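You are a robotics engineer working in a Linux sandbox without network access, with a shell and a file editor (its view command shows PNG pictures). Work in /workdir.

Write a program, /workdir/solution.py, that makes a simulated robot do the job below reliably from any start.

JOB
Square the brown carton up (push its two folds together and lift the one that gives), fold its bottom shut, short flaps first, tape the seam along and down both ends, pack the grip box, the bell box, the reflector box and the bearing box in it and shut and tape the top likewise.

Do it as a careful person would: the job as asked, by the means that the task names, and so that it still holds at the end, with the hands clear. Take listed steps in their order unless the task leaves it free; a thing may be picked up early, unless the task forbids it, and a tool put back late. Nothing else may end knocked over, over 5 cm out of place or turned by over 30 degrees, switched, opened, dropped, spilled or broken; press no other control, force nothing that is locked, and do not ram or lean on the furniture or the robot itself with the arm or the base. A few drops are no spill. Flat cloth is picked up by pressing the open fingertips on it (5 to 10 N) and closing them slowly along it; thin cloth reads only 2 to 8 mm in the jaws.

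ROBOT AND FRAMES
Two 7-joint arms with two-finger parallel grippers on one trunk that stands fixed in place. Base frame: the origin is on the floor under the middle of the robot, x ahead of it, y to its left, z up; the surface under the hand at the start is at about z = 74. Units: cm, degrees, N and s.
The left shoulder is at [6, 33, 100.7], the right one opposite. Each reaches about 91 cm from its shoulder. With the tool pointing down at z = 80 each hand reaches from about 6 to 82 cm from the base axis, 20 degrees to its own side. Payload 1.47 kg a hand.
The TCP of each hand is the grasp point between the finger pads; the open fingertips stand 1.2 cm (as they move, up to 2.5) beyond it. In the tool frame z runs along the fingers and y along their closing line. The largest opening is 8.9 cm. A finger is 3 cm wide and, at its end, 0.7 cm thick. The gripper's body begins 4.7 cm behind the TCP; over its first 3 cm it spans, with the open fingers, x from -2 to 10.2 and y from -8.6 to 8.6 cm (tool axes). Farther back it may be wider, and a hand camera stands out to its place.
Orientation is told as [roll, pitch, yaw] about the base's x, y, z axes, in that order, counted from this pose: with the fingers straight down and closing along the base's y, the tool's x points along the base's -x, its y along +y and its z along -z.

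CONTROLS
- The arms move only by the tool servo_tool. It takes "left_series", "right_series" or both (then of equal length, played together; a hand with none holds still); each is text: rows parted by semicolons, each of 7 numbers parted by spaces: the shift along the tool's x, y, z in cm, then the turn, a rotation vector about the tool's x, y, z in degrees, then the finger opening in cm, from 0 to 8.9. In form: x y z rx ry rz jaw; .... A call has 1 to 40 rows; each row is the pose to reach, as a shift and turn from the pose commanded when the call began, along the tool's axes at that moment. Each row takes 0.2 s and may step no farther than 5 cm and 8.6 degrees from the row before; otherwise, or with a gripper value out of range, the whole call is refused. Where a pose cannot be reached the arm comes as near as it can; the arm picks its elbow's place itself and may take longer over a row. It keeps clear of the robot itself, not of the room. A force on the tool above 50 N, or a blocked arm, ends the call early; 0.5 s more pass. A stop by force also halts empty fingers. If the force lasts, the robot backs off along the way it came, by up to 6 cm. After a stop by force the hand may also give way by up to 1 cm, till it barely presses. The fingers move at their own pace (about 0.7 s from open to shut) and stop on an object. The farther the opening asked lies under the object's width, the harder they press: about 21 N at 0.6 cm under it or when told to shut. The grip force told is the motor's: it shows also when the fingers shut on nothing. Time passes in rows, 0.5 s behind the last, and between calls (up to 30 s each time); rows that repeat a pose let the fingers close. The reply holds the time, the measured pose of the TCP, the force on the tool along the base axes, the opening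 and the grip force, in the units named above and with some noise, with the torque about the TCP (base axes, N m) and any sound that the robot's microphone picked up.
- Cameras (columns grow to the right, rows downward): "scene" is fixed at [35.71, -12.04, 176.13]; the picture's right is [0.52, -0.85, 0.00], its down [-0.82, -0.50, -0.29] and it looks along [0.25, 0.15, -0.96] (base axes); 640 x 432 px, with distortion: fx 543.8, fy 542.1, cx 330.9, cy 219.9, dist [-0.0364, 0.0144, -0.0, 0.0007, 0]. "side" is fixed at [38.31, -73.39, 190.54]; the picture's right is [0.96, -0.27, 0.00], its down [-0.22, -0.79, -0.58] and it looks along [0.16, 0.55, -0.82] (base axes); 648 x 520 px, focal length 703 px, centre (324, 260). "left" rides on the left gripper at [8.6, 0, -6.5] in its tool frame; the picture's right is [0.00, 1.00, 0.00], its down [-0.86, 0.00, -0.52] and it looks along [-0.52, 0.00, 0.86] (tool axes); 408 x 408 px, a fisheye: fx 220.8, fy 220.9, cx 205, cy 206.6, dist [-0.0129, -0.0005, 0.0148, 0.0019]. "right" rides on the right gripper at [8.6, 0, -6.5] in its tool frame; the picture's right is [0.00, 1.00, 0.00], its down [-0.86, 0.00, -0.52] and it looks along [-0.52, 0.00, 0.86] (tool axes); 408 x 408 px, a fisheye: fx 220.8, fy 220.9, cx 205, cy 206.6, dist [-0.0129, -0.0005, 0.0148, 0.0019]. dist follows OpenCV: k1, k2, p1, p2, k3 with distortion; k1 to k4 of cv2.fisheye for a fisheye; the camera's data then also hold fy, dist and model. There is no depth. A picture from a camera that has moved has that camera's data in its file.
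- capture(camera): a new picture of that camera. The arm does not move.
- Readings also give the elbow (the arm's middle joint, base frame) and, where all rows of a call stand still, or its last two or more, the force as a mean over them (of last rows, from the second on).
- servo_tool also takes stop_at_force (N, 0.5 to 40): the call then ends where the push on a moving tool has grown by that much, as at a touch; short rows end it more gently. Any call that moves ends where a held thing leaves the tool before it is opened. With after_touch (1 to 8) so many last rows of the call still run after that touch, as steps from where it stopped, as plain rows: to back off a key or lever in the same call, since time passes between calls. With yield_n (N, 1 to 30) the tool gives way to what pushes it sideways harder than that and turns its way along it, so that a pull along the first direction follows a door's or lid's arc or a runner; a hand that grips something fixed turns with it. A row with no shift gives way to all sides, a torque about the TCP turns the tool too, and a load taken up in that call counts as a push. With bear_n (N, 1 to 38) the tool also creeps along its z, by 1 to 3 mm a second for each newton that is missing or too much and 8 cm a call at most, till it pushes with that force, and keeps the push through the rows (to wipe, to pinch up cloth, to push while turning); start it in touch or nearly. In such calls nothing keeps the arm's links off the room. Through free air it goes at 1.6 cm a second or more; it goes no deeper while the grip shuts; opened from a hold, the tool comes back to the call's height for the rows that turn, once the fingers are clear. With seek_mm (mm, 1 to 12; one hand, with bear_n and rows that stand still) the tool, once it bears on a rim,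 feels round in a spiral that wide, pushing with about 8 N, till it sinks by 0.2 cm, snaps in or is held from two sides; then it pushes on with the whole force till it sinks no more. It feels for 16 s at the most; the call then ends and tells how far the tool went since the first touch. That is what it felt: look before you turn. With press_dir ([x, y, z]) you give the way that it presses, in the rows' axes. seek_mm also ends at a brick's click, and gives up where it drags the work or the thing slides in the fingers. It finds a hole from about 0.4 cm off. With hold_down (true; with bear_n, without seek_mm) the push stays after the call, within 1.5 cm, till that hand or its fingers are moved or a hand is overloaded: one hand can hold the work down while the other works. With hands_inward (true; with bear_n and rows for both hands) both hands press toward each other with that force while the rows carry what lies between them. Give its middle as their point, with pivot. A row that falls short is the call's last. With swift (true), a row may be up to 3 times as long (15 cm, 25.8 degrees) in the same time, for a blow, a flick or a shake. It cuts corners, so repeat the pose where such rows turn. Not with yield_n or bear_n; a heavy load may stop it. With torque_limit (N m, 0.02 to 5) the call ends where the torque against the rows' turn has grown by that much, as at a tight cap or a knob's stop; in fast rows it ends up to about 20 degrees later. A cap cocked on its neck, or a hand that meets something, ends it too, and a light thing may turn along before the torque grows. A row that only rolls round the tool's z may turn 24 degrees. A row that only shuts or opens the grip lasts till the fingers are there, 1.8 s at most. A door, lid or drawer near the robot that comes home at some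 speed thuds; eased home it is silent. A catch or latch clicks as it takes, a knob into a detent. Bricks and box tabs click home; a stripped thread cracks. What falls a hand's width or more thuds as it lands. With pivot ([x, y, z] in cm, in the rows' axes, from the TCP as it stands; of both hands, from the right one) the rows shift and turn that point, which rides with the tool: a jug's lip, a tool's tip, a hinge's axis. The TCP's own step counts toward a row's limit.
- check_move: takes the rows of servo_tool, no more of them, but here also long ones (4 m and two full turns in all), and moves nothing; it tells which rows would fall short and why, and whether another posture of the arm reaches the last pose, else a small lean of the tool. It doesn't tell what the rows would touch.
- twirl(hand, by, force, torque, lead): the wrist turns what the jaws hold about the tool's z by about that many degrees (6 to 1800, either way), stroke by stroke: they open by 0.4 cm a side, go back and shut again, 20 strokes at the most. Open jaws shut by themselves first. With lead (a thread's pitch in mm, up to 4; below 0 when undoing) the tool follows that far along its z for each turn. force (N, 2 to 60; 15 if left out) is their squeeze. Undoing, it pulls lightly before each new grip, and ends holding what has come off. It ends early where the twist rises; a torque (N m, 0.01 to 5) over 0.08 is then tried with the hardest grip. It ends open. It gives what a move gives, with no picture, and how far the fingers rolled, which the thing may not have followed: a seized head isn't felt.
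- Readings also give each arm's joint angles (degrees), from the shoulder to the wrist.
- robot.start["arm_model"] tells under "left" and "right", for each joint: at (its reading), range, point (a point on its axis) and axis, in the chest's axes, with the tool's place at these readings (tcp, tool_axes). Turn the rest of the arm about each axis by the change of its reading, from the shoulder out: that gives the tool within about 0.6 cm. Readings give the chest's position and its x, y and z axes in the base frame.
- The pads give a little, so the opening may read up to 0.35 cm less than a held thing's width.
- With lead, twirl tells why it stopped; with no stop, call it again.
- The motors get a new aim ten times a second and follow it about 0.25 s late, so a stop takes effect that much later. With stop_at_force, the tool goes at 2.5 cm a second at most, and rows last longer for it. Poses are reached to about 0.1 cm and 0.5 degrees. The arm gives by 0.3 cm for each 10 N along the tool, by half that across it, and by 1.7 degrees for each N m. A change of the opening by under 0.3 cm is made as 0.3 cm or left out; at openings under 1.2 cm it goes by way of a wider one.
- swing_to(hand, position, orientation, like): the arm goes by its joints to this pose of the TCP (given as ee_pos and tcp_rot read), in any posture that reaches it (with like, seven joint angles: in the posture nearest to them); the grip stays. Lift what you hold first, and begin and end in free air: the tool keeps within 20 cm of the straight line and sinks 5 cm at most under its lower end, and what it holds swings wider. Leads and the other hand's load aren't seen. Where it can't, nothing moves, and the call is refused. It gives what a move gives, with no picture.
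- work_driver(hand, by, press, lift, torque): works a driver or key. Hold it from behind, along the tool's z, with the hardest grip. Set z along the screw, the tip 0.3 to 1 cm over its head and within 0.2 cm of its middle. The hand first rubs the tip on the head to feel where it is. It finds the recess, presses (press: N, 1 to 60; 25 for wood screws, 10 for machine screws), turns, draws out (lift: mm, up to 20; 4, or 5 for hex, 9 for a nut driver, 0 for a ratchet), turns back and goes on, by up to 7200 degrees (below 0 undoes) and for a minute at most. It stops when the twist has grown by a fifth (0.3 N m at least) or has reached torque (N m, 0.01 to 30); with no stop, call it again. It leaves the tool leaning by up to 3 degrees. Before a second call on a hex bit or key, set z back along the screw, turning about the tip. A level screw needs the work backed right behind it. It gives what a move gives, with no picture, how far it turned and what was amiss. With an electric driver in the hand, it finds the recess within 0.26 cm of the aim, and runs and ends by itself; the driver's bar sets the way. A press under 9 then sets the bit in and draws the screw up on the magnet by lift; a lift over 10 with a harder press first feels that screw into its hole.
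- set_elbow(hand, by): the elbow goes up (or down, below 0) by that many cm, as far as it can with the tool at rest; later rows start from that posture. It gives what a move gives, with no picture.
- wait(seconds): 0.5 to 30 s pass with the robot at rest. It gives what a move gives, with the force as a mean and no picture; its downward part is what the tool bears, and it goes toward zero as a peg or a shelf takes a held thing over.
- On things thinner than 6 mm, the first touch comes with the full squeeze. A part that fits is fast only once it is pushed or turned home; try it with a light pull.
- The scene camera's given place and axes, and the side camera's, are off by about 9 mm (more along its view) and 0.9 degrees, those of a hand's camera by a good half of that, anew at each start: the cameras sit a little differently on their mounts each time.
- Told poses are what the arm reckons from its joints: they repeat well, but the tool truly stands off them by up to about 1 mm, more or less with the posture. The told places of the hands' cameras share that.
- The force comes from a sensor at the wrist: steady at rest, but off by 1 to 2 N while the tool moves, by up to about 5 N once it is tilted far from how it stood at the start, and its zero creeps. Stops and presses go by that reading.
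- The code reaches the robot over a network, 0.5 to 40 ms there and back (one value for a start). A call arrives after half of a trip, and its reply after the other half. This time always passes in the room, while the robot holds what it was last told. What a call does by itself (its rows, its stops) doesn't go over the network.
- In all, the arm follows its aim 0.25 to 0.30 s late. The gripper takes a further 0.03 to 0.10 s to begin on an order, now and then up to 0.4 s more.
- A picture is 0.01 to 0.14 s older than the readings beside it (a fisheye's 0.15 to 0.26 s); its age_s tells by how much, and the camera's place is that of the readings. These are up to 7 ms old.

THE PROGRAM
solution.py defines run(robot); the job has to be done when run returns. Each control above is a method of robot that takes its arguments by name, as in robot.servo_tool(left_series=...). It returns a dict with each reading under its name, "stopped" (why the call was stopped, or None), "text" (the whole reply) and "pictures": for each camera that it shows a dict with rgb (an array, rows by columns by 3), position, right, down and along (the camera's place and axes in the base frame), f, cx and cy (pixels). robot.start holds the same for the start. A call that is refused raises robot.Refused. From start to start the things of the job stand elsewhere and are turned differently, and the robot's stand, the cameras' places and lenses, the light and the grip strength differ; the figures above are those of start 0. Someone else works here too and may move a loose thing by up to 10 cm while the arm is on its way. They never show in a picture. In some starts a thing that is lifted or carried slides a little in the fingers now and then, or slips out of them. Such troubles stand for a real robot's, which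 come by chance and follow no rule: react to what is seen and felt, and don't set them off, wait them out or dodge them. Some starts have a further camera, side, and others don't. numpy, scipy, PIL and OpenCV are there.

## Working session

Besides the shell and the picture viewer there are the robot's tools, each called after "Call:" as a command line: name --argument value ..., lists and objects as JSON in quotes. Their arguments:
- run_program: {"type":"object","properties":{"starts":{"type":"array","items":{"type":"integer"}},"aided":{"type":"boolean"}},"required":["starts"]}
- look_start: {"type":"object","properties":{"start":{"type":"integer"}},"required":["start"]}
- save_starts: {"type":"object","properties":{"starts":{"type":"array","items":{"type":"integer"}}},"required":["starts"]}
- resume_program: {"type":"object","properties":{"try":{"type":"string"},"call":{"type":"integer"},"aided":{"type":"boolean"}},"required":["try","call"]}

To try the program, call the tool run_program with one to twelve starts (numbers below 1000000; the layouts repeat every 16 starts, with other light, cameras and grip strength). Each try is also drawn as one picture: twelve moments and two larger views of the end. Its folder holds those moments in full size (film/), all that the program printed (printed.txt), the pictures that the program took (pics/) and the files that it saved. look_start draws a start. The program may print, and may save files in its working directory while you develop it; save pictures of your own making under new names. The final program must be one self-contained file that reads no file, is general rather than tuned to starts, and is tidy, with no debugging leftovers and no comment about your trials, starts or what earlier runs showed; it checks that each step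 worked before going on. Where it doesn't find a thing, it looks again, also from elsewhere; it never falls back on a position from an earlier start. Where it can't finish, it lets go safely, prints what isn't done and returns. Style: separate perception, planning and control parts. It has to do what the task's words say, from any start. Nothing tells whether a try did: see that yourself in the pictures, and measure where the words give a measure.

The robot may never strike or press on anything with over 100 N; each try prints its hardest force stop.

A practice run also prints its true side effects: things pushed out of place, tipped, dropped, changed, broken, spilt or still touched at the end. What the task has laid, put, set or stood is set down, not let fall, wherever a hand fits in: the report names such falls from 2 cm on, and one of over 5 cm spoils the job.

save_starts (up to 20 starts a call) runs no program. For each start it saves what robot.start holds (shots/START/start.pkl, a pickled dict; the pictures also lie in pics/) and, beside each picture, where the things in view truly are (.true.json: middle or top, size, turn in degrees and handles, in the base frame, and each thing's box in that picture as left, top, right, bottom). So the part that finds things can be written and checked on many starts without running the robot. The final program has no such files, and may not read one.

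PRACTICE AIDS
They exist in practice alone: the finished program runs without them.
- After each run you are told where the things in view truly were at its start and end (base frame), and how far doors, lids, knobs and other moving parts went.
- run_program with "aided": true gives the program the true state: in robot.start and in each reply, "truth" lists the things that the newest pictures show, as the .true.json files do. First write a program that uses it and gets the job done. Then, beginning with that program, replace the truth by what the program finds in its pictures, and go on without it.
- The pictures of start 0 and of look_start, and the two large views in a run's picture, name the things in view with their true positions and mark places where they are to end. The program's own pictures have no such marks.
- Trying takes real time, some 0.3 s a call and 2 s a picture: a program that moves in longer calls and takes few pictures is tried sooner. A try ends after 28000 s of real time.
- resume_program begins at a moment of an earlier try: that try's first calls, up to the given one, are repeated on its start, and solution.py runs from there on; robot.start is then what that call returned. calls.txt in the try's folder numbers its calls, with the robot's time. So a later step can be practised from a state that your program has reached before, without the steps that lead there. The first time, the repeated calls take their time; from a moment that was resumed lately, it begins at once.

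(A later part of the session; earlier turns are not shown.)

```bash
cd /workdir; cat dev/src/c_see.py dev/src/z_dev.py
```

```text
# ======================================================================================
# Perception: pictures and the fit of a shape's outline to them
# ======================================================================================

class Picture:
    """One picture of a hand's fisheye camera, its colours scaled so that the table is a neutral 1.

    mount is that camera's error of place and axes, shared by all its pictures.
    """

    def __init__(self, data, mount):
        self.mount = mount
        self.told_place = vec(*data['position'])
        self.told_axes = np.column_stack([data['right'], data['down'], data['along']])
        self.focal = vec(data['f'], data.get('fy', data['f']))
        self.centre = vec(data['cx'], data['cy'])
        self.warp = np.r_[np.asarray(data.get('dist', (0, 0, 0, 0)))[3::-1], 1]
        rgb = cv2.GaussianBlur(np.asarray(data['rgb'], np.float32), (0, 0), 0.7)
        self.size = vec(*rgb.shape[1::-1])
        rows, columns = np.mgrid[0:rgb.shape[0]:4, 0:rgb.shape[1]:4]
        pixels = rgb[rows, columns][self.clear(np.stack([columns, rows], -1))]
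        grey = vec(1, 1, 1)
        for spread in (0.3, 0.15):
            share = pixels / grey
            dull = (np.ptp(share, axis=1) < spread * share.max(1)) & (pixels.max(1) > 40) & (pixels.max(1) < 200)
            if dull.sum() > 50:
                grey = np.median(pixels[dull], 0)
        self.rgb = rgb / grey.astype(np.float32)
        self.hsv = cv2.cvtColor(self.rgb, cv2.COLOR_RGB2HSV)

    def frame(self):
        return self.told_place + self.told_axes @ self.mount[:3], turned(self.told_axes, self.mount[3:])

    def project(self, points):
        place, axes = self.frame()
        local = (points - place) @ axes
        side = np.linalg.norm(local[..., :2], axis=-1, keepdims=True) + 1e-9
        angle = np.minimum(np.arctan2(side, local[..., 2:]), 1.5)
        return self.centre + self.focal * local[..., :2] / side * angle * np.polyval(self.warp, angle ** 2)

    def rays(self, pixels):
        """The directions in which these pixels look."""
        flat = (pixels - self.centre) / self.focal
        radius = np.linalg.norm(flat, axis=1, keepdims=True) + 1e-9
        angles = np.linspace(0, 1.5, 60)
        angle = np.interp(radius, angles * np.polyval(self.warp, angles ** 2), angles)
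        return np.hstack([flat / radius * np.sin(angle), np.cos(angle)]) @ self.frame()[1].T

    def clear(self, pixels):
        """Which pixels lie in the picture and are not hidden by the hand itself."""
        across, down = np.moveaxis((pixels - self.centre) / self.focal, -1, 0)
        inside = np.all((pixels > 2) & (pixels < self.size - 3), -1) & (np.hypot(across, down) < 1.0)
        return inside & ((down < 0.08) | ((np.abs(across) < 0.22) & (down < 0.5)))

    def mask(self, tint):
        hue, saturation, value = np.moveaxis(self.hsv, -1, 0)
        return ((np.abs(wrap(hue - tint.hue)) < tint.spread) & (saturation > tint.saturation[0])
                & (saturation <= tint.saturation[1]) & (value > 0.25)).astype(np.float32)

    def strength(self, tint):
        """How much of the tint's hue each pixel holds; greys give 0."""
        hue, saturation, value = np.moveaxis(self.hsv, -1, 0)
        return saturation * value * np.exp(-(wrap(hue - tint.hue) / (2 * tint.spread + 2)) ** 2)


def sample(image, pixels):
    """The image's values at these pixels, interpolated."""
    flat = np.float32(pixels).reshape(-1, 1, 2)
    parts = [cv2.remap(image, flat[i:i + 30000], None, cv2.INTER_LINEAR) for i in range(0, len(flat), 30000)]
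    return np.concatenate(parts or [np.zeros(0)]).reshape(pixels.shape[:-1] + image.shape[2:])


def edge_marks(blocks, spacing):
    """Points along the blocks' edges, each as its block, its place in that block and the edge's direction."""
    marks = []
    for i, (_, _, half) in enumerate(blocks):
        for axis in np.flatnonzero(half > 0.5):
            count = math.ceil(2 * half[axis] / spacing)
            for signs in ((1, 1), (1, -1), (-1, 1), (-1, -1)):
                marks += [(i, half * np.insert(vec(*signs), axis, k), np.eye(3)[axis])
                          for k in (np.arange(count) + 0.5) / count * 2 - 1]
    return [np.array(part) for part in zip(*marks)]


def block_points(blocks, index, local):
    centres, axes, _ = map(np.array, zip(*blocks))
    return centres[index] + np.einsum('nij,nj->ni', axes[index], local)


def blocked(blocks, eye, points):
    """Which lines of sight through these points meet a block."""
    centres, axes, halves = map(np.array, zip(*blocks))
    start = np.einsum('mji,mj->mi', axes, eye - centres)
    way = np.einsum('mji,nj->nmi', axes, points - eye) + 1e-12
    ends = (-halves - start) / way, (halves - start) / way
    return (np.minimum(*ends).max(2) < np.maximum(*ends).min(2)).any(1)


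def outline(picture, blocks, marks):
    """The marks on the blocks' outline in a picture: their numbers, pixels and outward normals."""
    index, local, direction = marks
    points = block_points(blocks, index, local)
    along = block_points(blocks, index, local + direction) - points
    eye = picture.frame()[0]
    out = np.cross(along, points - eye)
    out /= np.linalg.norm(out, axis=1, keepdims=True) + 1e-9
    out[blocked(blocks, eye, points + 0.03 * out)] *= -1
    pixels = picture.project(points)
    keep = np.flatnonzero(picture.clear(pixels))
    for offset, solid in ((0.03, False), (0.4, False), (0.9, False), (-0.5, True)):
        keep = keep[blocked(blocks, eye, points[keep] + offset * out[keep]) == solid]
    tangents = picture.project(points[keep] + 0.1 * along[keep]) - pixels[keep]
    normals = tangents[:, ::-1] * [1, -1] / (np.linalg.norm(tangents, axis=1, keepdims=True) + 1e-9)
    outward = picture.project(points[keep] + 0.1 * out[keep]) - pixels[keep]
    return keep, pixels[keep], normals * np.sign((normals * outward).sum(1, keepdims=True))


def colour_edges(picture, tint, pixels, normals, reach):
    """Where, along each normal, the tint gives way to something else; nan where it doesn't."""
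    offsets = np.arange(-reach - 3, reach + 3.1, 0.5)
    line = pixels[:, None] + offsets[:, None] * normals[:, None]
    strength, tinted = sample(picture.strength(tint), line), sample(picture.mask(tint), line)
    drop = np.maximum(strength[:, 4:-8] - strength[:, 8:-4], 0)
    real = (np.maximum(tinted[:, :-12], tinted[:, 3:-9]) > 0.5) & (strength[:, 12:] < 0.5 * strength[:, 1:-11])
    offsets = offsets[6:-6]
    score = drop * real * picture.clear(line[:, 12:]) * np.exp(-(offsets / reach) ** 2)
    weight = drop ** 2 * (np.abs(offsets - offsets[score.argmax(1)][:, None]) < 2.1)
    return np.where(score.max(1) > 0.025, weight @ offsets / (weight.sum(1) + 1e-12), np.nan)


class Fit(namedtuple('Fit', 'values share count')):
    """The values fitted, the share of the outline that then lies on an edge, and how many marks that is."""

    @property
    def spot(self):
        return Spot(*self.values[:3])

    def is_sure(self, share):
        return self.share > share and self.count > 15


def fit_outline(pictures, shape, tint, start, doubt, mounts=(), spacing=1.0):
    """Fits shape(*values) to the tint's edges in the pictures; doubt says how sure each start value is.

    The cameras' mounts that are named are corrected along with it.
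    """
    size = len(start)
    prior = np.r_[start, 0.0, np.zeros(6 * len(mounts))]
    doubt = np.r_[doubt, 0.4, np.tile([0.6] * 3 + [0.6] * 3, len(mounts))]
    values = np.concatenate([prior[:size + 1], *mounts])
    marks = edge_marks(shape(*start), spacing)

    def misses(values, seen):
        for i, mount in enumerate(mounts):
            mount[:] = values[size + 1 + 6 * i:][:6]
        points = block_points(shape(*values[:size]), *marks[:2])
        return np.concatenate([((picture.project(points[keep]) - edges) * normals).sum(1) + values[size]
                               for picture, keep, edges, normals in seen])

    for reach in (14, 10, 7, 5, 4, 3, 3):
        blocks, seen, total = shape(*values[:size]), [], 0
        for picture in pictures:
            keep, pixels, normals = outline(picture, blocks, marks)
            offsets = colour_edges(picture, tint, pixels, normals, reach)
            found = np.isfinite(offsets)
            seen.append((picture, keep[found], (pixels + offsets[:, None] * normals)[found], normals[found]))
            total += len(keep)
        slope = np.column_stack([misses(values + 0.01 * step, seen) for step in np.eye(len(values))])
        miss = misses(values, seen)
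        slope = (slope - miss[:, None]) / 0.01
        change = np.zeros(len(values))
        for _ in range(4):
            weight = 0.5 / (1 + ((miss + slope @ change) / (reach / 4)) ** 2)
            change = np.linalg.solve(slope.T * weight @ slope + np.diag(doubt ** -2),
                                     (prior - values) / doubt ** 2 - slope.T * weight @ miss)
        values = values + change
        miss = misses(values, seen)
    count = int((np.abs(miss) < 1.3).sum())
    return Fit(values[:size], count / max(total, 1), count)


def likely_places(pictures, blocks, tint, around, reach, yaws):
    """The best few x, y, yaw near around for blocks given at the origin, by where the tint is seen."""
    cell = 0.5 if reach < 15 else 1.0
    index, local, _ = edge_marks(blocks, 3.0)
    points = block_points(blocks, index, local * 0.85)
    points = points[np.random.default_rng(0).permutation(len(points))[:150]]
    low, high = points.min(0) - 3, points.max(0) + 3
    rim = [vec(x, y, high[2] - 3) for x in np.linspace(low[0], high[0], 5) for y in np.linspace(low[1], high[1], 5)
           if x in (low[0], high[0]) or y in (low[1], high[1])]
    weights = np.r_[np.full(len(points), 1 / len(points)), np.full(len(rim), -0.5 / len(rim))]
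    points = np.vstack([points, rim])
    points[:, 2] = points[:, 2].round()
    half, margin = round(reach / cell), math.ceil(np.hypot(*points.T[:2]).max() / cell) + 1
    line = np.arange(-half - margin, half + margin + 1) * cell
    ground = np.stack(np.meshgrid(around[0] + line, around[1] + line, [0.0], indexing='ij'), -1)[:, :, 0]
    masks, layers = [picture.mask(tint) for picture in pictures], {}
    for z in set(points[:, 2].astype(int)):
        votes = []
        for picture, mask in zip(pictures, masks):
            pixels = picture.project(ground + z * Z)
            votes.append(np.where(picture.clear(pixels), sample(mask, pixels), 2))
        layers[z] = np.where(np.min(votes, 0) > 1, 0.2, np.min(votes, 0))
    scores = np.zeros((len(yaws), 2 * half + 1, 2 * half + 1))
    for score, yaw in zip(scores, yaws):
        for (x, y, z), weight in zip(points @ rot(Z, yaw).T, weights):
            i, j = margin + round(x / cell), margin + round(y / cell)
            score += weight * layers[round(z)][i:i + 2 * half + 1, j:j + 2 * half + 1]
    places, apart = [], round(3 / cell)
    while len(places) < 4 and scores.max() > 0.25:
        k, i, j = np.unravel_index(scores.argmax(), scores.shape)
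        places.append((around[0] + (i - half) * cell, around[1] + (j - half) * cell, yaws[k]))
        scores[:, max(i - apart, 0):i + apart + 1, max(j - apart, 0):j + apart + 1] = 0
    return places


def best_fit(fits):
    return max(fits, key=lambda fit: fit.count * fit.share ** 2)


def find_shape(pictures, shape, tint, near, reach, turn, extra=(), doubt=(), spacing=1.0):
    """The best fit of shape(x, y, yaw, *extra) within a reach and a turn of the spot near."""
    def fit_from(place):
        return fit_outline(pictures, shape, tint, [*place, *extra], [3, 3, 15, *doubt], spacing=spacing)

    fits = [fit_from(near)]
    if not fits[0].is_sure(0.8):
        yaws = near.yaw + np.arange(-turn, turn + 1, 6)
        for place in likely_places(pictures, shape(0, 0, 0, *extra), tint, near, reach, yaws):
            fits.append(fit_from(place))
            if fits[-1].is_sure(0.8):
                break
    return best_fit(fits)


def fit_carton(pictures, guess, reach=12, turn=36):
    flaps = 12 if guess.attitude is STANDING else 0.01
    return find_shape(pictures, guess.shape, CARTON_TINT, guess.spot, reach, turn, guess[3:6], (12, flaps, flaps))


def fit_gun(pictures, near, reach=12, turn=48):
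    return find_shape(pictures, gun_blocks, GUN_TINT, near, reach, turn, spacing=0.5)


def fit_box(pictures, box, near, floor=TRAY_FLOOR, reach=12):
    """Fits a box on whichever face it lies; the values end with its length, width and height."""
    def shape(*values):
        return box_blocks(*values, floor=floor)

    fits = []
    for size in box.attitudes():
        fit = find_shape(pictures, shape, box.tint, near, reach, 90, size, [0.001] * 3, 0.5)
        fits.append(fit._replace(values=np.r_[fit.values[:3], size]))
        if fit.is_sure(0.7):
            break
    return best_fit(fits)


def seam_cover(pictures, carton):
    """The share of the seam along which both flaps show the tape's fuller colour."""
    local = np.array([[(x, y, top_of(carton.middle)) for y in (-4.6, -1.0, 1.0, 4.6)] for x in np.linspace(-9, 9, 19)])
    covered = np.zeros(len(local), bool)
    for picture in pictures:
        pixels = picture.project(carton.spot.point(local))
        saturation = sample(picture.hsv[..., 1], pixels)
        covered |= picture.clear(pixels).all(1) & (saturation[:, 1:3].min(1) > saturation[:, ::3].min(1) + 0.12)
    return covered.mean()


def hub_fit(picture, origin, axes):
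    """How a held gun lies off the place where it is thought to be, by the outline of its red hub.

    Gives the shift of its origin and its pitch between the jaws, both in its own axes.
    """
    mask = cv2.morphologyEx(picture.mask(GLARING_GUN_TINT).astype(np.uint8), cv2.MORPH_OPEN, np.ones((5, 5)))
    contours = cv2.findContours(mask, cv2.RETR_EXTERNAL, cv2.CHAIN_APPROX_NONE)[0]
    blob = max(contours, key=cv2.contourArea, default=None)
    if blob is None or cv2.contourArea(blob) < 6000:
        raise Failed('the tape gun is not seen in the hand')
    pixels = blob[:, 0].astype(float)
    pixels = pixels[(pixels[:, 1] > 2) & (np.linalg.norm((pixels - picture.centre) / picture.focal, axis=1) < 1.02)]
    eye, rays = (picture.frame()[0] - origin) @ axes, picture.rays(pixels) @ axes

    def misses(values):
        R = rot(Y, values[3])
        start, ways = (eye - values[:3]) @ R - HUB, rays @ R
        return np.linalg.norm(start - ways * (start[2] / ways[:, 2:]), axis=1) - HUB_RADIUS

    fit = least_squares(misses, np.zeros(4), loss='soft_l1', f_scale=0.03, x_scale=[1, 1, 1, 8])
    fit = least_squares(misses, fit.x, loss='cauchy', f_scale=0.03, x_scale=[1, 1, 1, 8])
    if np.median(np.abs(fit.fun)) > 0.08:
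        raise Failed('the tape gun is not seen clearly in the hand')
    return fit.x


# ======================================================================================
# Perception: what stands on the table
# ======================================================================================

class Bench:
    """A map of the table: its front edge, and for each kind of obstacle its height and the distance to it."""

    CELL, CORNER, SIZE = 0.5, vec(20, -90), (190, 310)

    def __init__(self, pictures, carton):
        """The flat carton, which lies at this spot in the pictures, is left out."""
        self.ground = np.dstack([np.moveaxis(np.indices(self.SIZE), 0, -1) * self.CELL + self.CORNER,
                                 np.full(self.SIZE, TABLE)])
        rgb, nearest = np.ones(self.SIZE + (3,), np.float32), np.full(self.SIZE, np.inf)
        for picture in pictures:
            pixels = picture.project(self.ground)
            distance = np.linalg.norm(self.ground - picture.frame()[0], axis=-1)
            better = picture.clear(pixels) & (distance < nearest)
            rgb[better], nearest[better] = sample(picture.rgb, pixels)[better], distance[better]
        _, saturation, value = np.moveaxis(cv2.cvtColor(rgb, cv2.COLOR_RGB2HSV), -1, 0)
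        bare = np.isfinite(nearest) & (saturation < 0.2) & (value > 0.65) & (value < 1.5)
        rows = cv2.erode(bare.astype(np.uint8), np.ones((5, 1))).argmax(0) - 2
        self.edge = self.CORNER[0] + self.CELL * np.median(rows[np.abs(self.ground[0, :, 1] - carton.y) < 35])
        local = (self.ground - carton.centre) @ rot(Z, carton.yaw)
        rest = (np.isfinite(nearest) & (self.ground[..., 0] > self.edge + 1.5)
                & np.any(np.abs(local[..., :2]) > [FOLD + 1.5, LONG_HINGE + FLAP + 1.5], -1))
        self.layers = {}
        self.value = np.minimum(value, 1.1)
        self._lay('board', 30, self._hulls(rest & (value > 1.5) & (saturation < 0.25)
                                           & (self.ground[..., 0] > self.edge + 28)), 1)
        self.coloured = rest & (saturation > 0.3) & (value >= 0.55)
        self.rgb = rgb  #DEV

    def _hulls(self, mask):
        filled = np.zeros(self.SIZE, np.uint8)
        for blob in cv2.findContours(mask.astype(np.uint8), cv2.RETR_EXTERNAL, cv2.CHAIN_APPROX_SIMPLE)[0]:
            if cv2.boundingRect(blob)[2] * self.CELL > 16:
                cv2.fillConvexPoly(filled, cv2.convexHull(blob), 1)
        return filled

    def _lay(self, name, height, mask, least):
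        mask = cv2.morphologyEx(mask.astype(np.uint8), cv2.MORPH_OPEN, np.ones((least, least)))
        outside, inside = (cv2.distanceTransform(part, cv2.DIST_L2, cv2.DIST_MASK_PRECISE) for part in (1 - mask, mask))
        self.layers[name] = height, np.clip((outside - inside + mask) * self.CELL, -3, 99)

    def note(self, name, height, mask):
        """Enters a known thing, which then no longer counts among the unknown coloured ones."""
        self._lay(name, height, mask, 1)
        self.coloured &= self.layers[name][1] > 3.5
        self._lay('other things', 7, self.coloured, 5)

    def _under(self, spot, size):
        return np.all(np.abs((self.ground - spot.centre) @ rot(Z, spot.yaw))[..., :2] < size[:2] / 2, -1)

    def note_box(self, box, spot):
        self.note(box.name, box.size[2] + 0.4, self._under(spot, box.size))

    def note_gun(self, spot):
        discs = [np.linalg.norm(self.ground - spot.point(vec(x, y, TABLE)), axis=-1) < r for x, y, r in GUN_DISCS]
        self.note('tape gun', GUN_HEIGHT, np.any(discs, 0))

    def note_tray(self, near):
        """Finds the dark tray by its rim, within a few cm of a place, and enters it."""
        grid = np.meshgrid(*[np.arange(-8, 8.1, 0.5)] * 2, np.arange(0, 180, 3))
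        spots = np.stack(grid, -1).reshape(-1, 3) + level(near)
        inner, outer = (self.value[self._cells(rectangle(*TRAY + margin), spots)].mean(1) for margin in (-1.2, 2.4))
        spot = Spot(*spots[np.argmax(outer - inner)])
        self._lay('tray', 1.4, self._under(spot, TRAY), 1)
        self._lay('tray rim', 1.4, self._under(spot, TRAY) & ~self._under(spot, TRAY - 1.6), 1)

    def _cells(self, points, spots):
        """The cells under the points of each spot's frame."""
        places = (spots[:, :2] - self.CORNER) @ [[1], [1j]] + np.exp(1j * np.radians(spots[:, 2:])) * (points[:, :2] @ [1, 1j])
        return tuple(np.clip(part / self.CELL + 0.5, 0, size - 1).astype(int)
                     for part, size in zip((places.real, places.imag), self.SIZE))

    def forget(self, name):
        self.layers.pop(name, None)

    def clearance(self, points, spots, ignore=()):
        """For each spot, how near the points of its frame come to an obstacle; 5 cm at the most."""
        least = np.full(len(spots), 5.0)
        for name, (height, distance) in self.layers.items():
            near = points[points[:, 2] < TABLE + height + 5]
            if len(near) and name not in ignore:
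                beside, above = distance[self._cells(near, spots)], near[:, 2] - TABLE - height
                apart = np.hypot(np.maximum(beside, 0), np.maximum(above, 0)) + np.minimum(np.maximum(beside, above), 0)
                least = np.minimum(least, apart.min(1))
        return least


import pickle, zlib, base64, time, os, traceback
np.set_printoptions(precision=2, suppress=True, linewidth=170)
RESUME = None
STOP = 99
ENDS = 1
class Dev:
    def begin(s, robot):
        s.robot, s.calls, s.T, s.n, s.ns, s.ncart = robot, 0, {}, 0, 0, 0
        s.blob = pickle.loads(zlib.decompress(base64.b64decode(RESUME))) if RESUME else None
        if s.blob:
            s.calls = s.blob['calls']
            for k, v in s.blob['start'].items():
                if k not in robot.start: robot.start[k] = v
        s.start = {k: robot.start[k] for k in ('arm_model', 'chest position', 'chest axes')}
        s.take(robot.start)
        for name in ('servo_tool', 'swing_to', 'capture', 'wait', 'check_move'):
            def wrapped(f=getattr(robot, name), **k):
                s.calls += 1
                r = f(**k); s.take(r); return r
            setattr(robot, name, wrapped)
    def take(s, r):
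        for t in r.get('truth') or []: s.T[t['name']] = t
        s.clock = r.get('clock', getattr(s, 'clock', 0))
    def true(s, name):
        t = s.T.get(name) or s.T.get('red ' + name)
        return '' if not t else f"TRUE {t.get('handles', [t.get('centre')])[0]} {t.get('yaw')} tilt {t.get('tilt')}"
    def shot(s, hand, data, eyes):
        s.last = {**data, 'rgb': np.asarray(data['rgb'])}
        s.ns += 1
        ok, png = cv2.imencode('.png', s.last['rgb'][..., ::-1])
        pickle.dump((s.calls, hand, {**s.last, 'rgb': png}, eyes.mounts[hand].copy(), eyes.arms.pose(hand)[:], list(s.T.values())), open('shots.pkl', 'ab'))
    def carton(s, guess, fit, pictures):
        c = guess if fit is None else Carton(*fit.values, *guess[6:])
        ims = []
        for P in pictures:
            im = np.clip(P.rgb * 120, 0, 255).astype(np.uint8)[..., ::-1].copy(); blocks = c.blocks()
            keep, px, n = outline(P, blocks, edge_marks(blocks, 0.7)); off = colour_edges(P, CARTON_TINT, px, n, 4)
            for p, o in zip(px, off): cv2.circle(im, tuple(np.round(p).astype(int).tolist()), 1, (0, 255, 0) if abs(o) < 1.3 else (255, 0, 255), -1)
            ims.append(im[:320])
        cv2.imwrite(f'fit_{s.calls:04d}.jpg', np.hstack(ims))
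        i = s.T.get('brown carton inside')
        if i: print('     TRUE', i.get('top') or i.get('centre'), i.get('yaw'), ' '.join(f"{''.join(w[0] for w in k.split()[2:])}={t['now']:.0f}" for k, t in sorted(s.T.items()) if k.startswith('brown') and 'now' in t))
    def gun(s, arms):
        t = s.T.get('red tape gun')
        if not t: return ''
        h = arms.pose('right'); A = h.R @ GRASP.R.T; o = h.p - A @ GRASP.p
        a, b = (vec(*t['handles'][0]) - o) @ A, (vec(*t['centre']) - o) @ A
        return f'TRUE handle {a} centre {b} pitch {-math.degrees(math.atan2(b[2] - a[2], b[0] - a[0])):.1f}'
    def roller(s, gun, spot):
        h = gun.arms.pose('right'); A = h.R @ GRASP.R.T; o = h.p - A @ GRASP.p
        return 'at ' + str((o + A @ (gun.slip[:3] + rot(Y, gun.slip[3]) @ ROLLER) - spot.centre) @ rot(Z, spot.yaw))
    def failed(s, job):
        import sys
        print('     in', ' > '.join(f'{f.name}:{f.lineno}' for f in traceback.extract_tb(sys.exc_info()[2])[1:]), 'call', s.calls)
        s.robot.capture(camera='scene')
    def local(s, name):
        t, i = s.T.get(name), s.T.get('brown carton inside')
        if not (t and i): return ''
        return f"TRUE {(vec(*t['centre']) - vec(*(i.get('top') or i.get('centre')))) @ rot(Z, wrap(i['yaw'], 180) + 180)} tilt {t.get('tilt')}"
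    def ends(s, job):
        if not ENDS or getattr(s, 'ends_at', None) == job.carton[:3]: return
        s.ends_at = job.carton[:3]; c = job.carton; top = top_of(c.middle)
        R = leaning(X, 12, -X)
        job.eyes.look(left=c.spot.pose(Pose(vec(-18, -2, top + 15) - R @ CAMERA_IN_TOOL, R, 8.8)))
        job.eyes.look(left=c.spot.pose(view_pose(vec(22, -10, top + 14), vec(8, 0, top - 2), Z)))
    def skip(s, job, n, name):
        if s.blob and n < s.blob['n']: return True
        if s.blob and n == s.blob['n']:
            b = s.blob; tup = lambda c: c and Carton(*c[:8], {0: STANDING, 1: LYING, 2: ON_END}[c[8]])
            job.carton, job.guesses = tup(b['carton']), tuple(map(tup, b['guesses']))
            job.spots = {k: Spot(*v) for k, v in b['spots'].items()}; job.ends_taped = b.get('ends', job.ends_taped); job.handled = [x for x in BOXES if x.name in b.get('handled', ())]; job.inside = {k: Block(*v) for k, v in b.get('inside', {}).items()}
            job.work_spot = b['work'] and Spot(*b['work'])
            for h in HANDS: job.eyes.mounts[h][:] = b['mounts'][h]; job.arms.aim[h] = Pose(*b['aim'][h])
            job.bench = Bench.__new__(Bench); B = job.bench
            B.ground = np.dstack([np.moveaxis(np.indices(B.SIZE), 0, -1) * B.CELL + B.CORNER, np.full(B.SIZE, TABLE)])
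            B.edge, B.coloured, B.layers = b['edge'], b['coloured'], {}
            for k, (h, m) in b['layers'].items(): B._lay(k, h, m, 1)
            job.planner = Planner(job.arms.models, B)
        if n >= STOP: return True
        print(f'=== {n} {name}: call {s.calls} clock {s.clock} cpu {time.process_time():.0f}')
        if job.bench:
            tup = lambda c: c and (*c[:8], 0 if c.attitude is STANDING else 1 if c.attitude is LYING else 2)
            B = job.bench
            b = dict(n=n, calls=s.calls, start=s.start, carton=tup(job.carton), guesses=[tup(g) for g in job.guesses],
                     spots={k: v[:] for k, v in job.spots.items()}, ends=job.ends_taped, handled=[x.name for x in job.handled], inside={k: v[:] for k, v in job.inside.items()}, work=job.work_spot and job.work_spot[:],
                     mounts=job.eyes.mounts, aim={h: a[:] for h, a in job.arms.aim.items()}, edge=B.edge, coloured=B.coloured,
                     layers={k: (h, d <= 0) for k, (h, d) in B.layers.items()})
            open(f'state_{n:02d}.txt', 'wb').write(base64.b64encode(zlib.compress(pickle.dumps(b))))
            if n == 1 and hasattr(B, 'rgb'):
                im = np.clip(B.rgb * 120, 0, 255).astype(np.uint8)[..., ::-1].copy()
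                for k, (h, d) in B.layers.items():
                    cs = cv2.findContours((d <= 0).astype(np.uint8), cv2.RETR_EXTERNAL, cv2.CHAIN_APPROX_NONE)[0]
                    cv2.drawContours(im, cs, -1, {'board': (255, 0, 0), 'other things': (255, 0, 255), 'tray': (0, 255, 255)}.get(k, (0, 255, 0)), 1)
                im[int((B.edge - B.CORNER[0]) / B.CELL)] = (0, 0, 255)
                cv2.imwrite('bench.png', im[::-1, ::-1])
        return False
DEV = Dev()
import builtins
def print(*a, **k):
    if not hasattr(DEV, 'robot'): return builtins.print(*a, **k)
    with open('log.txt', 'a') as f: builtins.print(*a, **k, file=f)
    if str(a[0]).startswith(('Trying', 'Stopped', 'The ')): builtins.print(str(a[0])[:160])
```

```bash
cd /workdir; cat /tmp/exp_open2.py; ls runs | tail -30; cat dev/ed.py; cat dev/shots.py; cat dev/st.py
```

```text
def open_up(self):
    spot, arms = self.carton.spot, self.arms
    plan = self.planner.choose([opening_plan()], spot)
    self.approach(plan, self.carton._replace(corner=30))
    arms.move(**plan['near'])
    A=rot(Z,spot.yaw); rng=np.random.default_rng(int(spot.x*1000))
    def fp(hand,lean,h,push):
        o=X*SIDE[hand]; R=leaning(o,lean,-Y); edge=o*(FOLD-push)+Z*(TABLE+h)
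        return spot.pose(Pose(edge+0.65*(o*cos(lean)-Z*sin(lean))-finger_length(0)*R[:,2],R,0.0))
    def th(): return 180-DEV.T['brown carton back wall']['now']
    for trial in range(46):
        lL=rng.choice([0,4,8]); lR=rng.choice([0,6,12,18])
        hL=1.3*sin(lL)+rng.choice([-0.08,0.04]); hR=max(rng.choice([0.35,0.5,0.62,0.74]),1.3*sin(lR))
        t=DEV.T['brown carton left wall']['centre'],DEV.T['brown carton back wall']['centre']
        if trial and F<6:
            arms.move(left=fp('left',4,3,-2),right=fp('right',4,3,-2)); DEV.robot.capture(camera='scene')
            t=DEV.T['brown carton left wall']['centre'],DEV.T['brown carton back wall']['centre']
            u=unit(level(vec(*t[0])-vec(*t[1]))); c=vec(*t[0])-10*u; spot=Spot(c[0],c[1],bearing(u)); A=rot(Z,spot.yaw); print('RESPOT',spot)
            arms.move(left=fp('left',4,3,-1),right=fp('right',4,3,-1))
        def go(p,up=0,upl=0,stride=0.5,rest=1): arms.move(stride,rest=rest,left=fp('left',lL,hL+upl,p),right=fp('right',lR,hR+up,p))
        go(-0.9,0.5,0.5,1.0); go(-0.5,rest=3); arms.tare(*HANDS)
        go(0.7,rest=2); go(0.7,1.5)
        res=[]
        for p in np.arange(0.7,3.4,0.35):
            go(p,1.5,rest=2); F=abs((arms.load('right')@A)[0]); res.append((round(F),round(th(),1)))
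            if th()>4 or F>38 or F<4: break
        print('TRIAL',lL,round(hL,2),lR,round(hR,2),'->',*res[-1],res[-2:-1],np.round(arms.load('left')@A,1))
        go(0.5,1.5,stride=0.8); go(0.5); go(-0.9,rest=2)
        if th()>2.3: print('REST',th())
    raise SystemExit
Job.open_up = open_up
038_start20
038_start21
038_start22
038_start23
038_start24
038_start25
038_start26
038_start28
039_start28
040_start28
041_start28
042_start28
043_start9
044_start27
044_start29
044_start30
044_start31
044_start32
044_start33
044_start34
044_start37
044_start39
044_start44
045_start27
045_start29
045_start34
045_start37
046_start27
046_start28
046_start34
import os; os.chdir('/workdir/dev/src')
def _f(f): return f if f.endswith('.py') else f+'.py'
def sub(f,a,b,all=False):
    f=_f(f); s=open(f).read(); assert a in s,(f,a); open(f,'w').write(s.replace(a,b) if all else s.replace(a,b,1))
def cut(f,a,b,new):
    f=_f(f); s=open(f).read(); i=s.index(a); j=s.index(b,i) if b else len(s); open(f,'w').write(s[:i]+new+s[j:])
#!/usr/bin/env python
"""shots.py RUN  (list) | shots.py RUN i,j,k cols scale -> /tmp/m.png"""
import sys,glob,pickle,cv2,numpy as np
d=glob.glob(f'/workdir/runs/{sys.argv[1]}*')[0]
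S=[];f=open(d+'/shots.pkl','rb')
while True:
    try:S.append(pickle.load(f))
    except EOFError:break
if len(sys.argv)==2:
    print(' '.join(f'{i}:{s[0]}{s[1][0]}' for i,s in enumerate(S)))
else:
    idx=[int(i) for i in sys.argv[2].split(',')];cols=int(sys.argv[3]);sc=float(sys.argv[4])
    ims=[]
    for i in idx:
        im=cv2.imdecode(S[i][2]['rgb'],1);im=cv2.resize(im,None,fx=sc,fy=sc,interpolation=cv2.INTER_CUBIC)
        cv2.putText(im,f'{i}:{S[i][0]}{S[i][1][0]}',(5,18),0,0.55,(0,255,255),1);ims.append(im)
    while len(ims)%cols:ims.append(np.zeros_like(ims[0]))
    cv2.imwrite('/tmp/m.png',np.vstack([np.hstack(ims[i:i+cols]) for i in range(0,len(ims),cols)]))
"""load(run, n) -> (job-like namespace) from a saved state; needs a non-resume solution.py"""
import glob,pickle,zlib,base64,types
exec(open('/workdir/solution.py').read())
def load(run,n):
    d=glob.glob(f'/workdir/runs/{run}*')[0]; b=pickle.loads(zlib.decompress(base64.b64decode(open(f'{d}/state_{n:02d}.txt').read())))
    tup = lambda c: c and Carton(*c[:8], {0: STANDING, 1: LYING, 2: ON_END}[c[8]])
    B=Bench.__new__(Bench); B.ground = np.dstack([np.moveaxis(np.indices(B.SIZE), 0, -1) * B.CELL + B.CORNER, np.full(B.SIZE, TABLE)])
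    B.edge, B.coloured, B.layers = b['edge'], b['coloured'], {}
    for k, (h, m) in b['layers'].items(): B._lay(k, h, m, 1)
    M={h:ArmModel(h,b['start']) for h in HANDS}
    return types.SimpleNamespace(b=b,carton=tup(b['carton']),bench=B,models=M,planner=Planner(M,B),spots={k:Spot(*v) for k,v in b['spots'].items()})
def shots(run):
    d=glob.glob(f'/workdir/runs/{run}*')[0]; S=[];f=open(d+'/shots.pkl','rb')
    while True:
        try:s=pickle.load(f)
        except EOFError:break
        s[2]['rgb']=cv2.imdecode(s[2]['rgb'],1)[...,::-1]; S.append(s)
    return S
def audit(J,plan,name='',ignore=(),held=None):
    out=[]
    for k,st in plan.items():
        for h,ps in st.items():
            sp=min(J.models[h].spare(q.p,q.R[:,2]) for q in ps)
            if sp<2: out.append(f'{k}/{h[0]} spare {sp:.1f}')
            for L in J.bench.layers:
                if L in ignore: continue
                cl=J.bench.clearance(swept(ps,held),np.zeros((1,3)),[x for x in J.bench.layers if x!=L])[0]
                if cl<1.5: out.append(f'{k}/{h[0]} {L} {cl:.1f}')
    print(name,'; '.join(out))
```

```bash
cd /workdir; cat dev/src/d_kin.py
```

```text
# ======================================================================================
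# Planning: arm postures
# ======================================================================================

ARM_LENGTH, WRIST_BACK, WRIST_ASIDE = 63.8, 24.7, 7.6
CAMERA_IN_TOOL = vec(8.6, 0, -6.5)
PARKED_WRIST = {'left': vec(36, 36, 130), 'right': vec(36, -42, 130)}


class ArmModel:
    """Kinematics of one arm, used to pick a posture that lasts through a whole path."""

    REST = np.radians([0, 25, 0, 105, 0, 70, 0])

    def __init__(self, hand, start):
        model, chest, frame = start['arm_model'][hand], vec(*start['chest position']), np.transpose(start['chest axes'])
        self.hand = hand
        self.zero = np.radians(model['at'])
        self.low, self.high = np.radians(model['range']).T
        self.points = np.array(model['point']) @ frame.T + chest
        self.shoulder = self.points[0]
        self.axes = np.array([unit(frame @ a) for a in model['axis']])
        self.tcp = frame @ model['tcp'] + chest
        u, _, v = np.linalg.svd(frame @ np.array(model['tool_axes']).T)
        self.tool = u @ v
        self.skew = np.array([np.cross(np.eye(3), a) for a in self.axes])

    def spare(self, places, pointing):
        """How much reach is left, outward or inward, with the TCP at these places and the tool pointing so."""
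        wrist = places - WRIST_BACK * pointing - self.shoulder
        length, along = np.linalg.norm(wrist, axis=-1), (wrist * pointing).sum(-1)
        stretch = np.hypot(np.sqrt(np.abs(length ** 2 - along ** 2)) - WRIST_ASIDE, along)
        return np.minimum(ARM_LENGTH - stretch, length - 24)

    def within_reach(self, pose, margin=1.0):
        """The pose, drawn toward the shoulder as far as it has to be."""
        for _ in range(6):
            lack = margin - self.spare(pose.p, pose.R[:, 2])
            if lack > 0:
                pose = shifted(pose, lack * unit(level(self.shoulder + 25 * X - pose.p + WRIST_BACK * pose.R[:, 2])))
        return pose

    def forward(self, q):
        """Tool place, tool axes, joint points and joint axes for each row of joint angles."""
        turn = np.tile(np.eye(3), (len(q), 1, 1))
        shift = np.zeros((len(q), 3))
        points, axes = [], []
        for i in range(7):
            points.append(turn @ self.points[i] + shift)
            axes.append(turn @ self.axes[i])
            d = (q[:, i] - self.zero[i])[:, None, None]
            turn = turn @ (np.eye(3) + np.sin(d) * self.skew[i] + (1 - np.cos(d)) * (self.skew[i] @ self.skew[i]))
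            shift = points[-1] - turn @ self.points[i]
        return turn @ self.tcp + shift, turn @ self.tool, np.stack(points, 1), np.stack(axes, 1)

    def solve(self, q, pose, rounds, rest=None):
        """Moves each row of joint angles toward the pose by the least turns, as the robot does.

        With rest, the shoulders settle toward these angles. Gives the rows, what they miss by and the elbows.
        """
        for step in range(rounds + 1):
            tcp, tool, points, axes = self.forward(q)
            turn = Rotation.from_matrix(pose.R @ tool.transpose(0, 2, 1)).as_rotvec()
            miss = np.hstack([(pose.p - tcp) / 30, turn])
            if step == rounds:
                return q, 30 * np.linalg.norm(miss, axis=1), points[:, 3]
            jac = np.concatenate([np.cross(axes, tcp[:, None] - points) / 30, axes], 2).transpose(0, 2, 1)
            inverse = jac.transpose(0, 2, 1) @ np.linalg.inv(jac @ jac.transpose(0, 2, 1) + 1e-3 * np.eye(6))
            wish = np.zeros_like(q) if rest is None or step > rounds - 5 else (rest - q) * [0.1, 0.1, 0.3, 0, 0, 0, 0]
            dq = wish + (inverse @ (miss - (jac @ wish[..., None])[..., 0])[..., None])[..., 0]
            dq *= np.minimum(1, 0.35 / (np.abs(dq).max(1, keepdims=True) + 1e-9))
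            q = np.clip(q + dq, self.low, self.high)

    def posture(self, path, now=None):
        """The joint angles at the parking place from which the path is followed best, and the strain of that.

        The strain grows as poses are missed, as joints whirl or come near their limits, and as the elbow
        sinks or comes near the trunk.
        """
        start, path = parked(self.hand, path[0]), [self.within_reach(pose, 0) for pose in thinned(path, 5, 12)]
        seeds = np.array([self.REST + np.radians([-swivel, 0, swivel, 0, a, b, c]) for swivel in (-40, 0, 40)
                          for a in (-110, -40, 40, 110) for b in (0, -110) for c in (-100, 100)])
        first, worst, _ = self.solve(seeds, start, 40, seeds)
        q, room, whirl, stray = first, np.pi, 0, 0
        for pose in between({self.hand: start}, {self.hand: path}, 6, 12)[self.hand]:
            before, (q, miss, elbow) = q, self.solve(q, pose, 4)
            worst = np.maximum(worst, miss)
            room = np.minimum(room, np.delete(np.minimum(q - self.low, self.high - q), 3, 1).min(1))
            whirl = np.maximum(whirl, np.abs(q - before)[:, 4:].max(1) - 0.5)
            aside = (self.shoulder - elbow) * [0, SIDE[self.hand], 1] - [0, 14, -8]
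            stray = np.maximum(stray, aside.max(1))
        strain = 50 * np.maximum(worst - 0.1, 0) + 20 * np.maximum(0.45 - room, 0) + 4 * whirl + stray / 3
        cost = strain + np.abs(first - self.REST) @ [0.4, 0.4, 0.4, 0, 0.3, 0.1, 0.05]
        if now is not None:
            cost += np.abs(first - np.radians(now)) @ [0, 0, 0, 0, 0.2, 0.1, 0.1]
        i = cost.argmin(); self.debug = (np.degrees(first[i]).round().astype(int).tolist(), np.degrees(q[i]).round().astype(int).tolist(), *[round(float(v), 2) for v in (worst[i], np.degrees(room[i]), whirl[i], stray[i], strain[i])])  #DEV
        return np.degrees(first[cost.argmin()]), strain[cost.argmin()]


def parked(hand, pose):
    """The pose with the same orientation in free air above the hand's own side."""
    return pose._replace(p=PARKED_WRIST[hand] + WRIST_BACK * pose.R[:, 2])


def view_pose(eye, target, up, jaw=8.8):
    """The pose that puts the hand's camera at eye, with the target clear of the fingers in its picture."""
    R = axes_from(target - eye, up) @ rot(Y, 13)
    return Pose(eye - R @ CAMERA_IN_TOOL, R, jaw)
```

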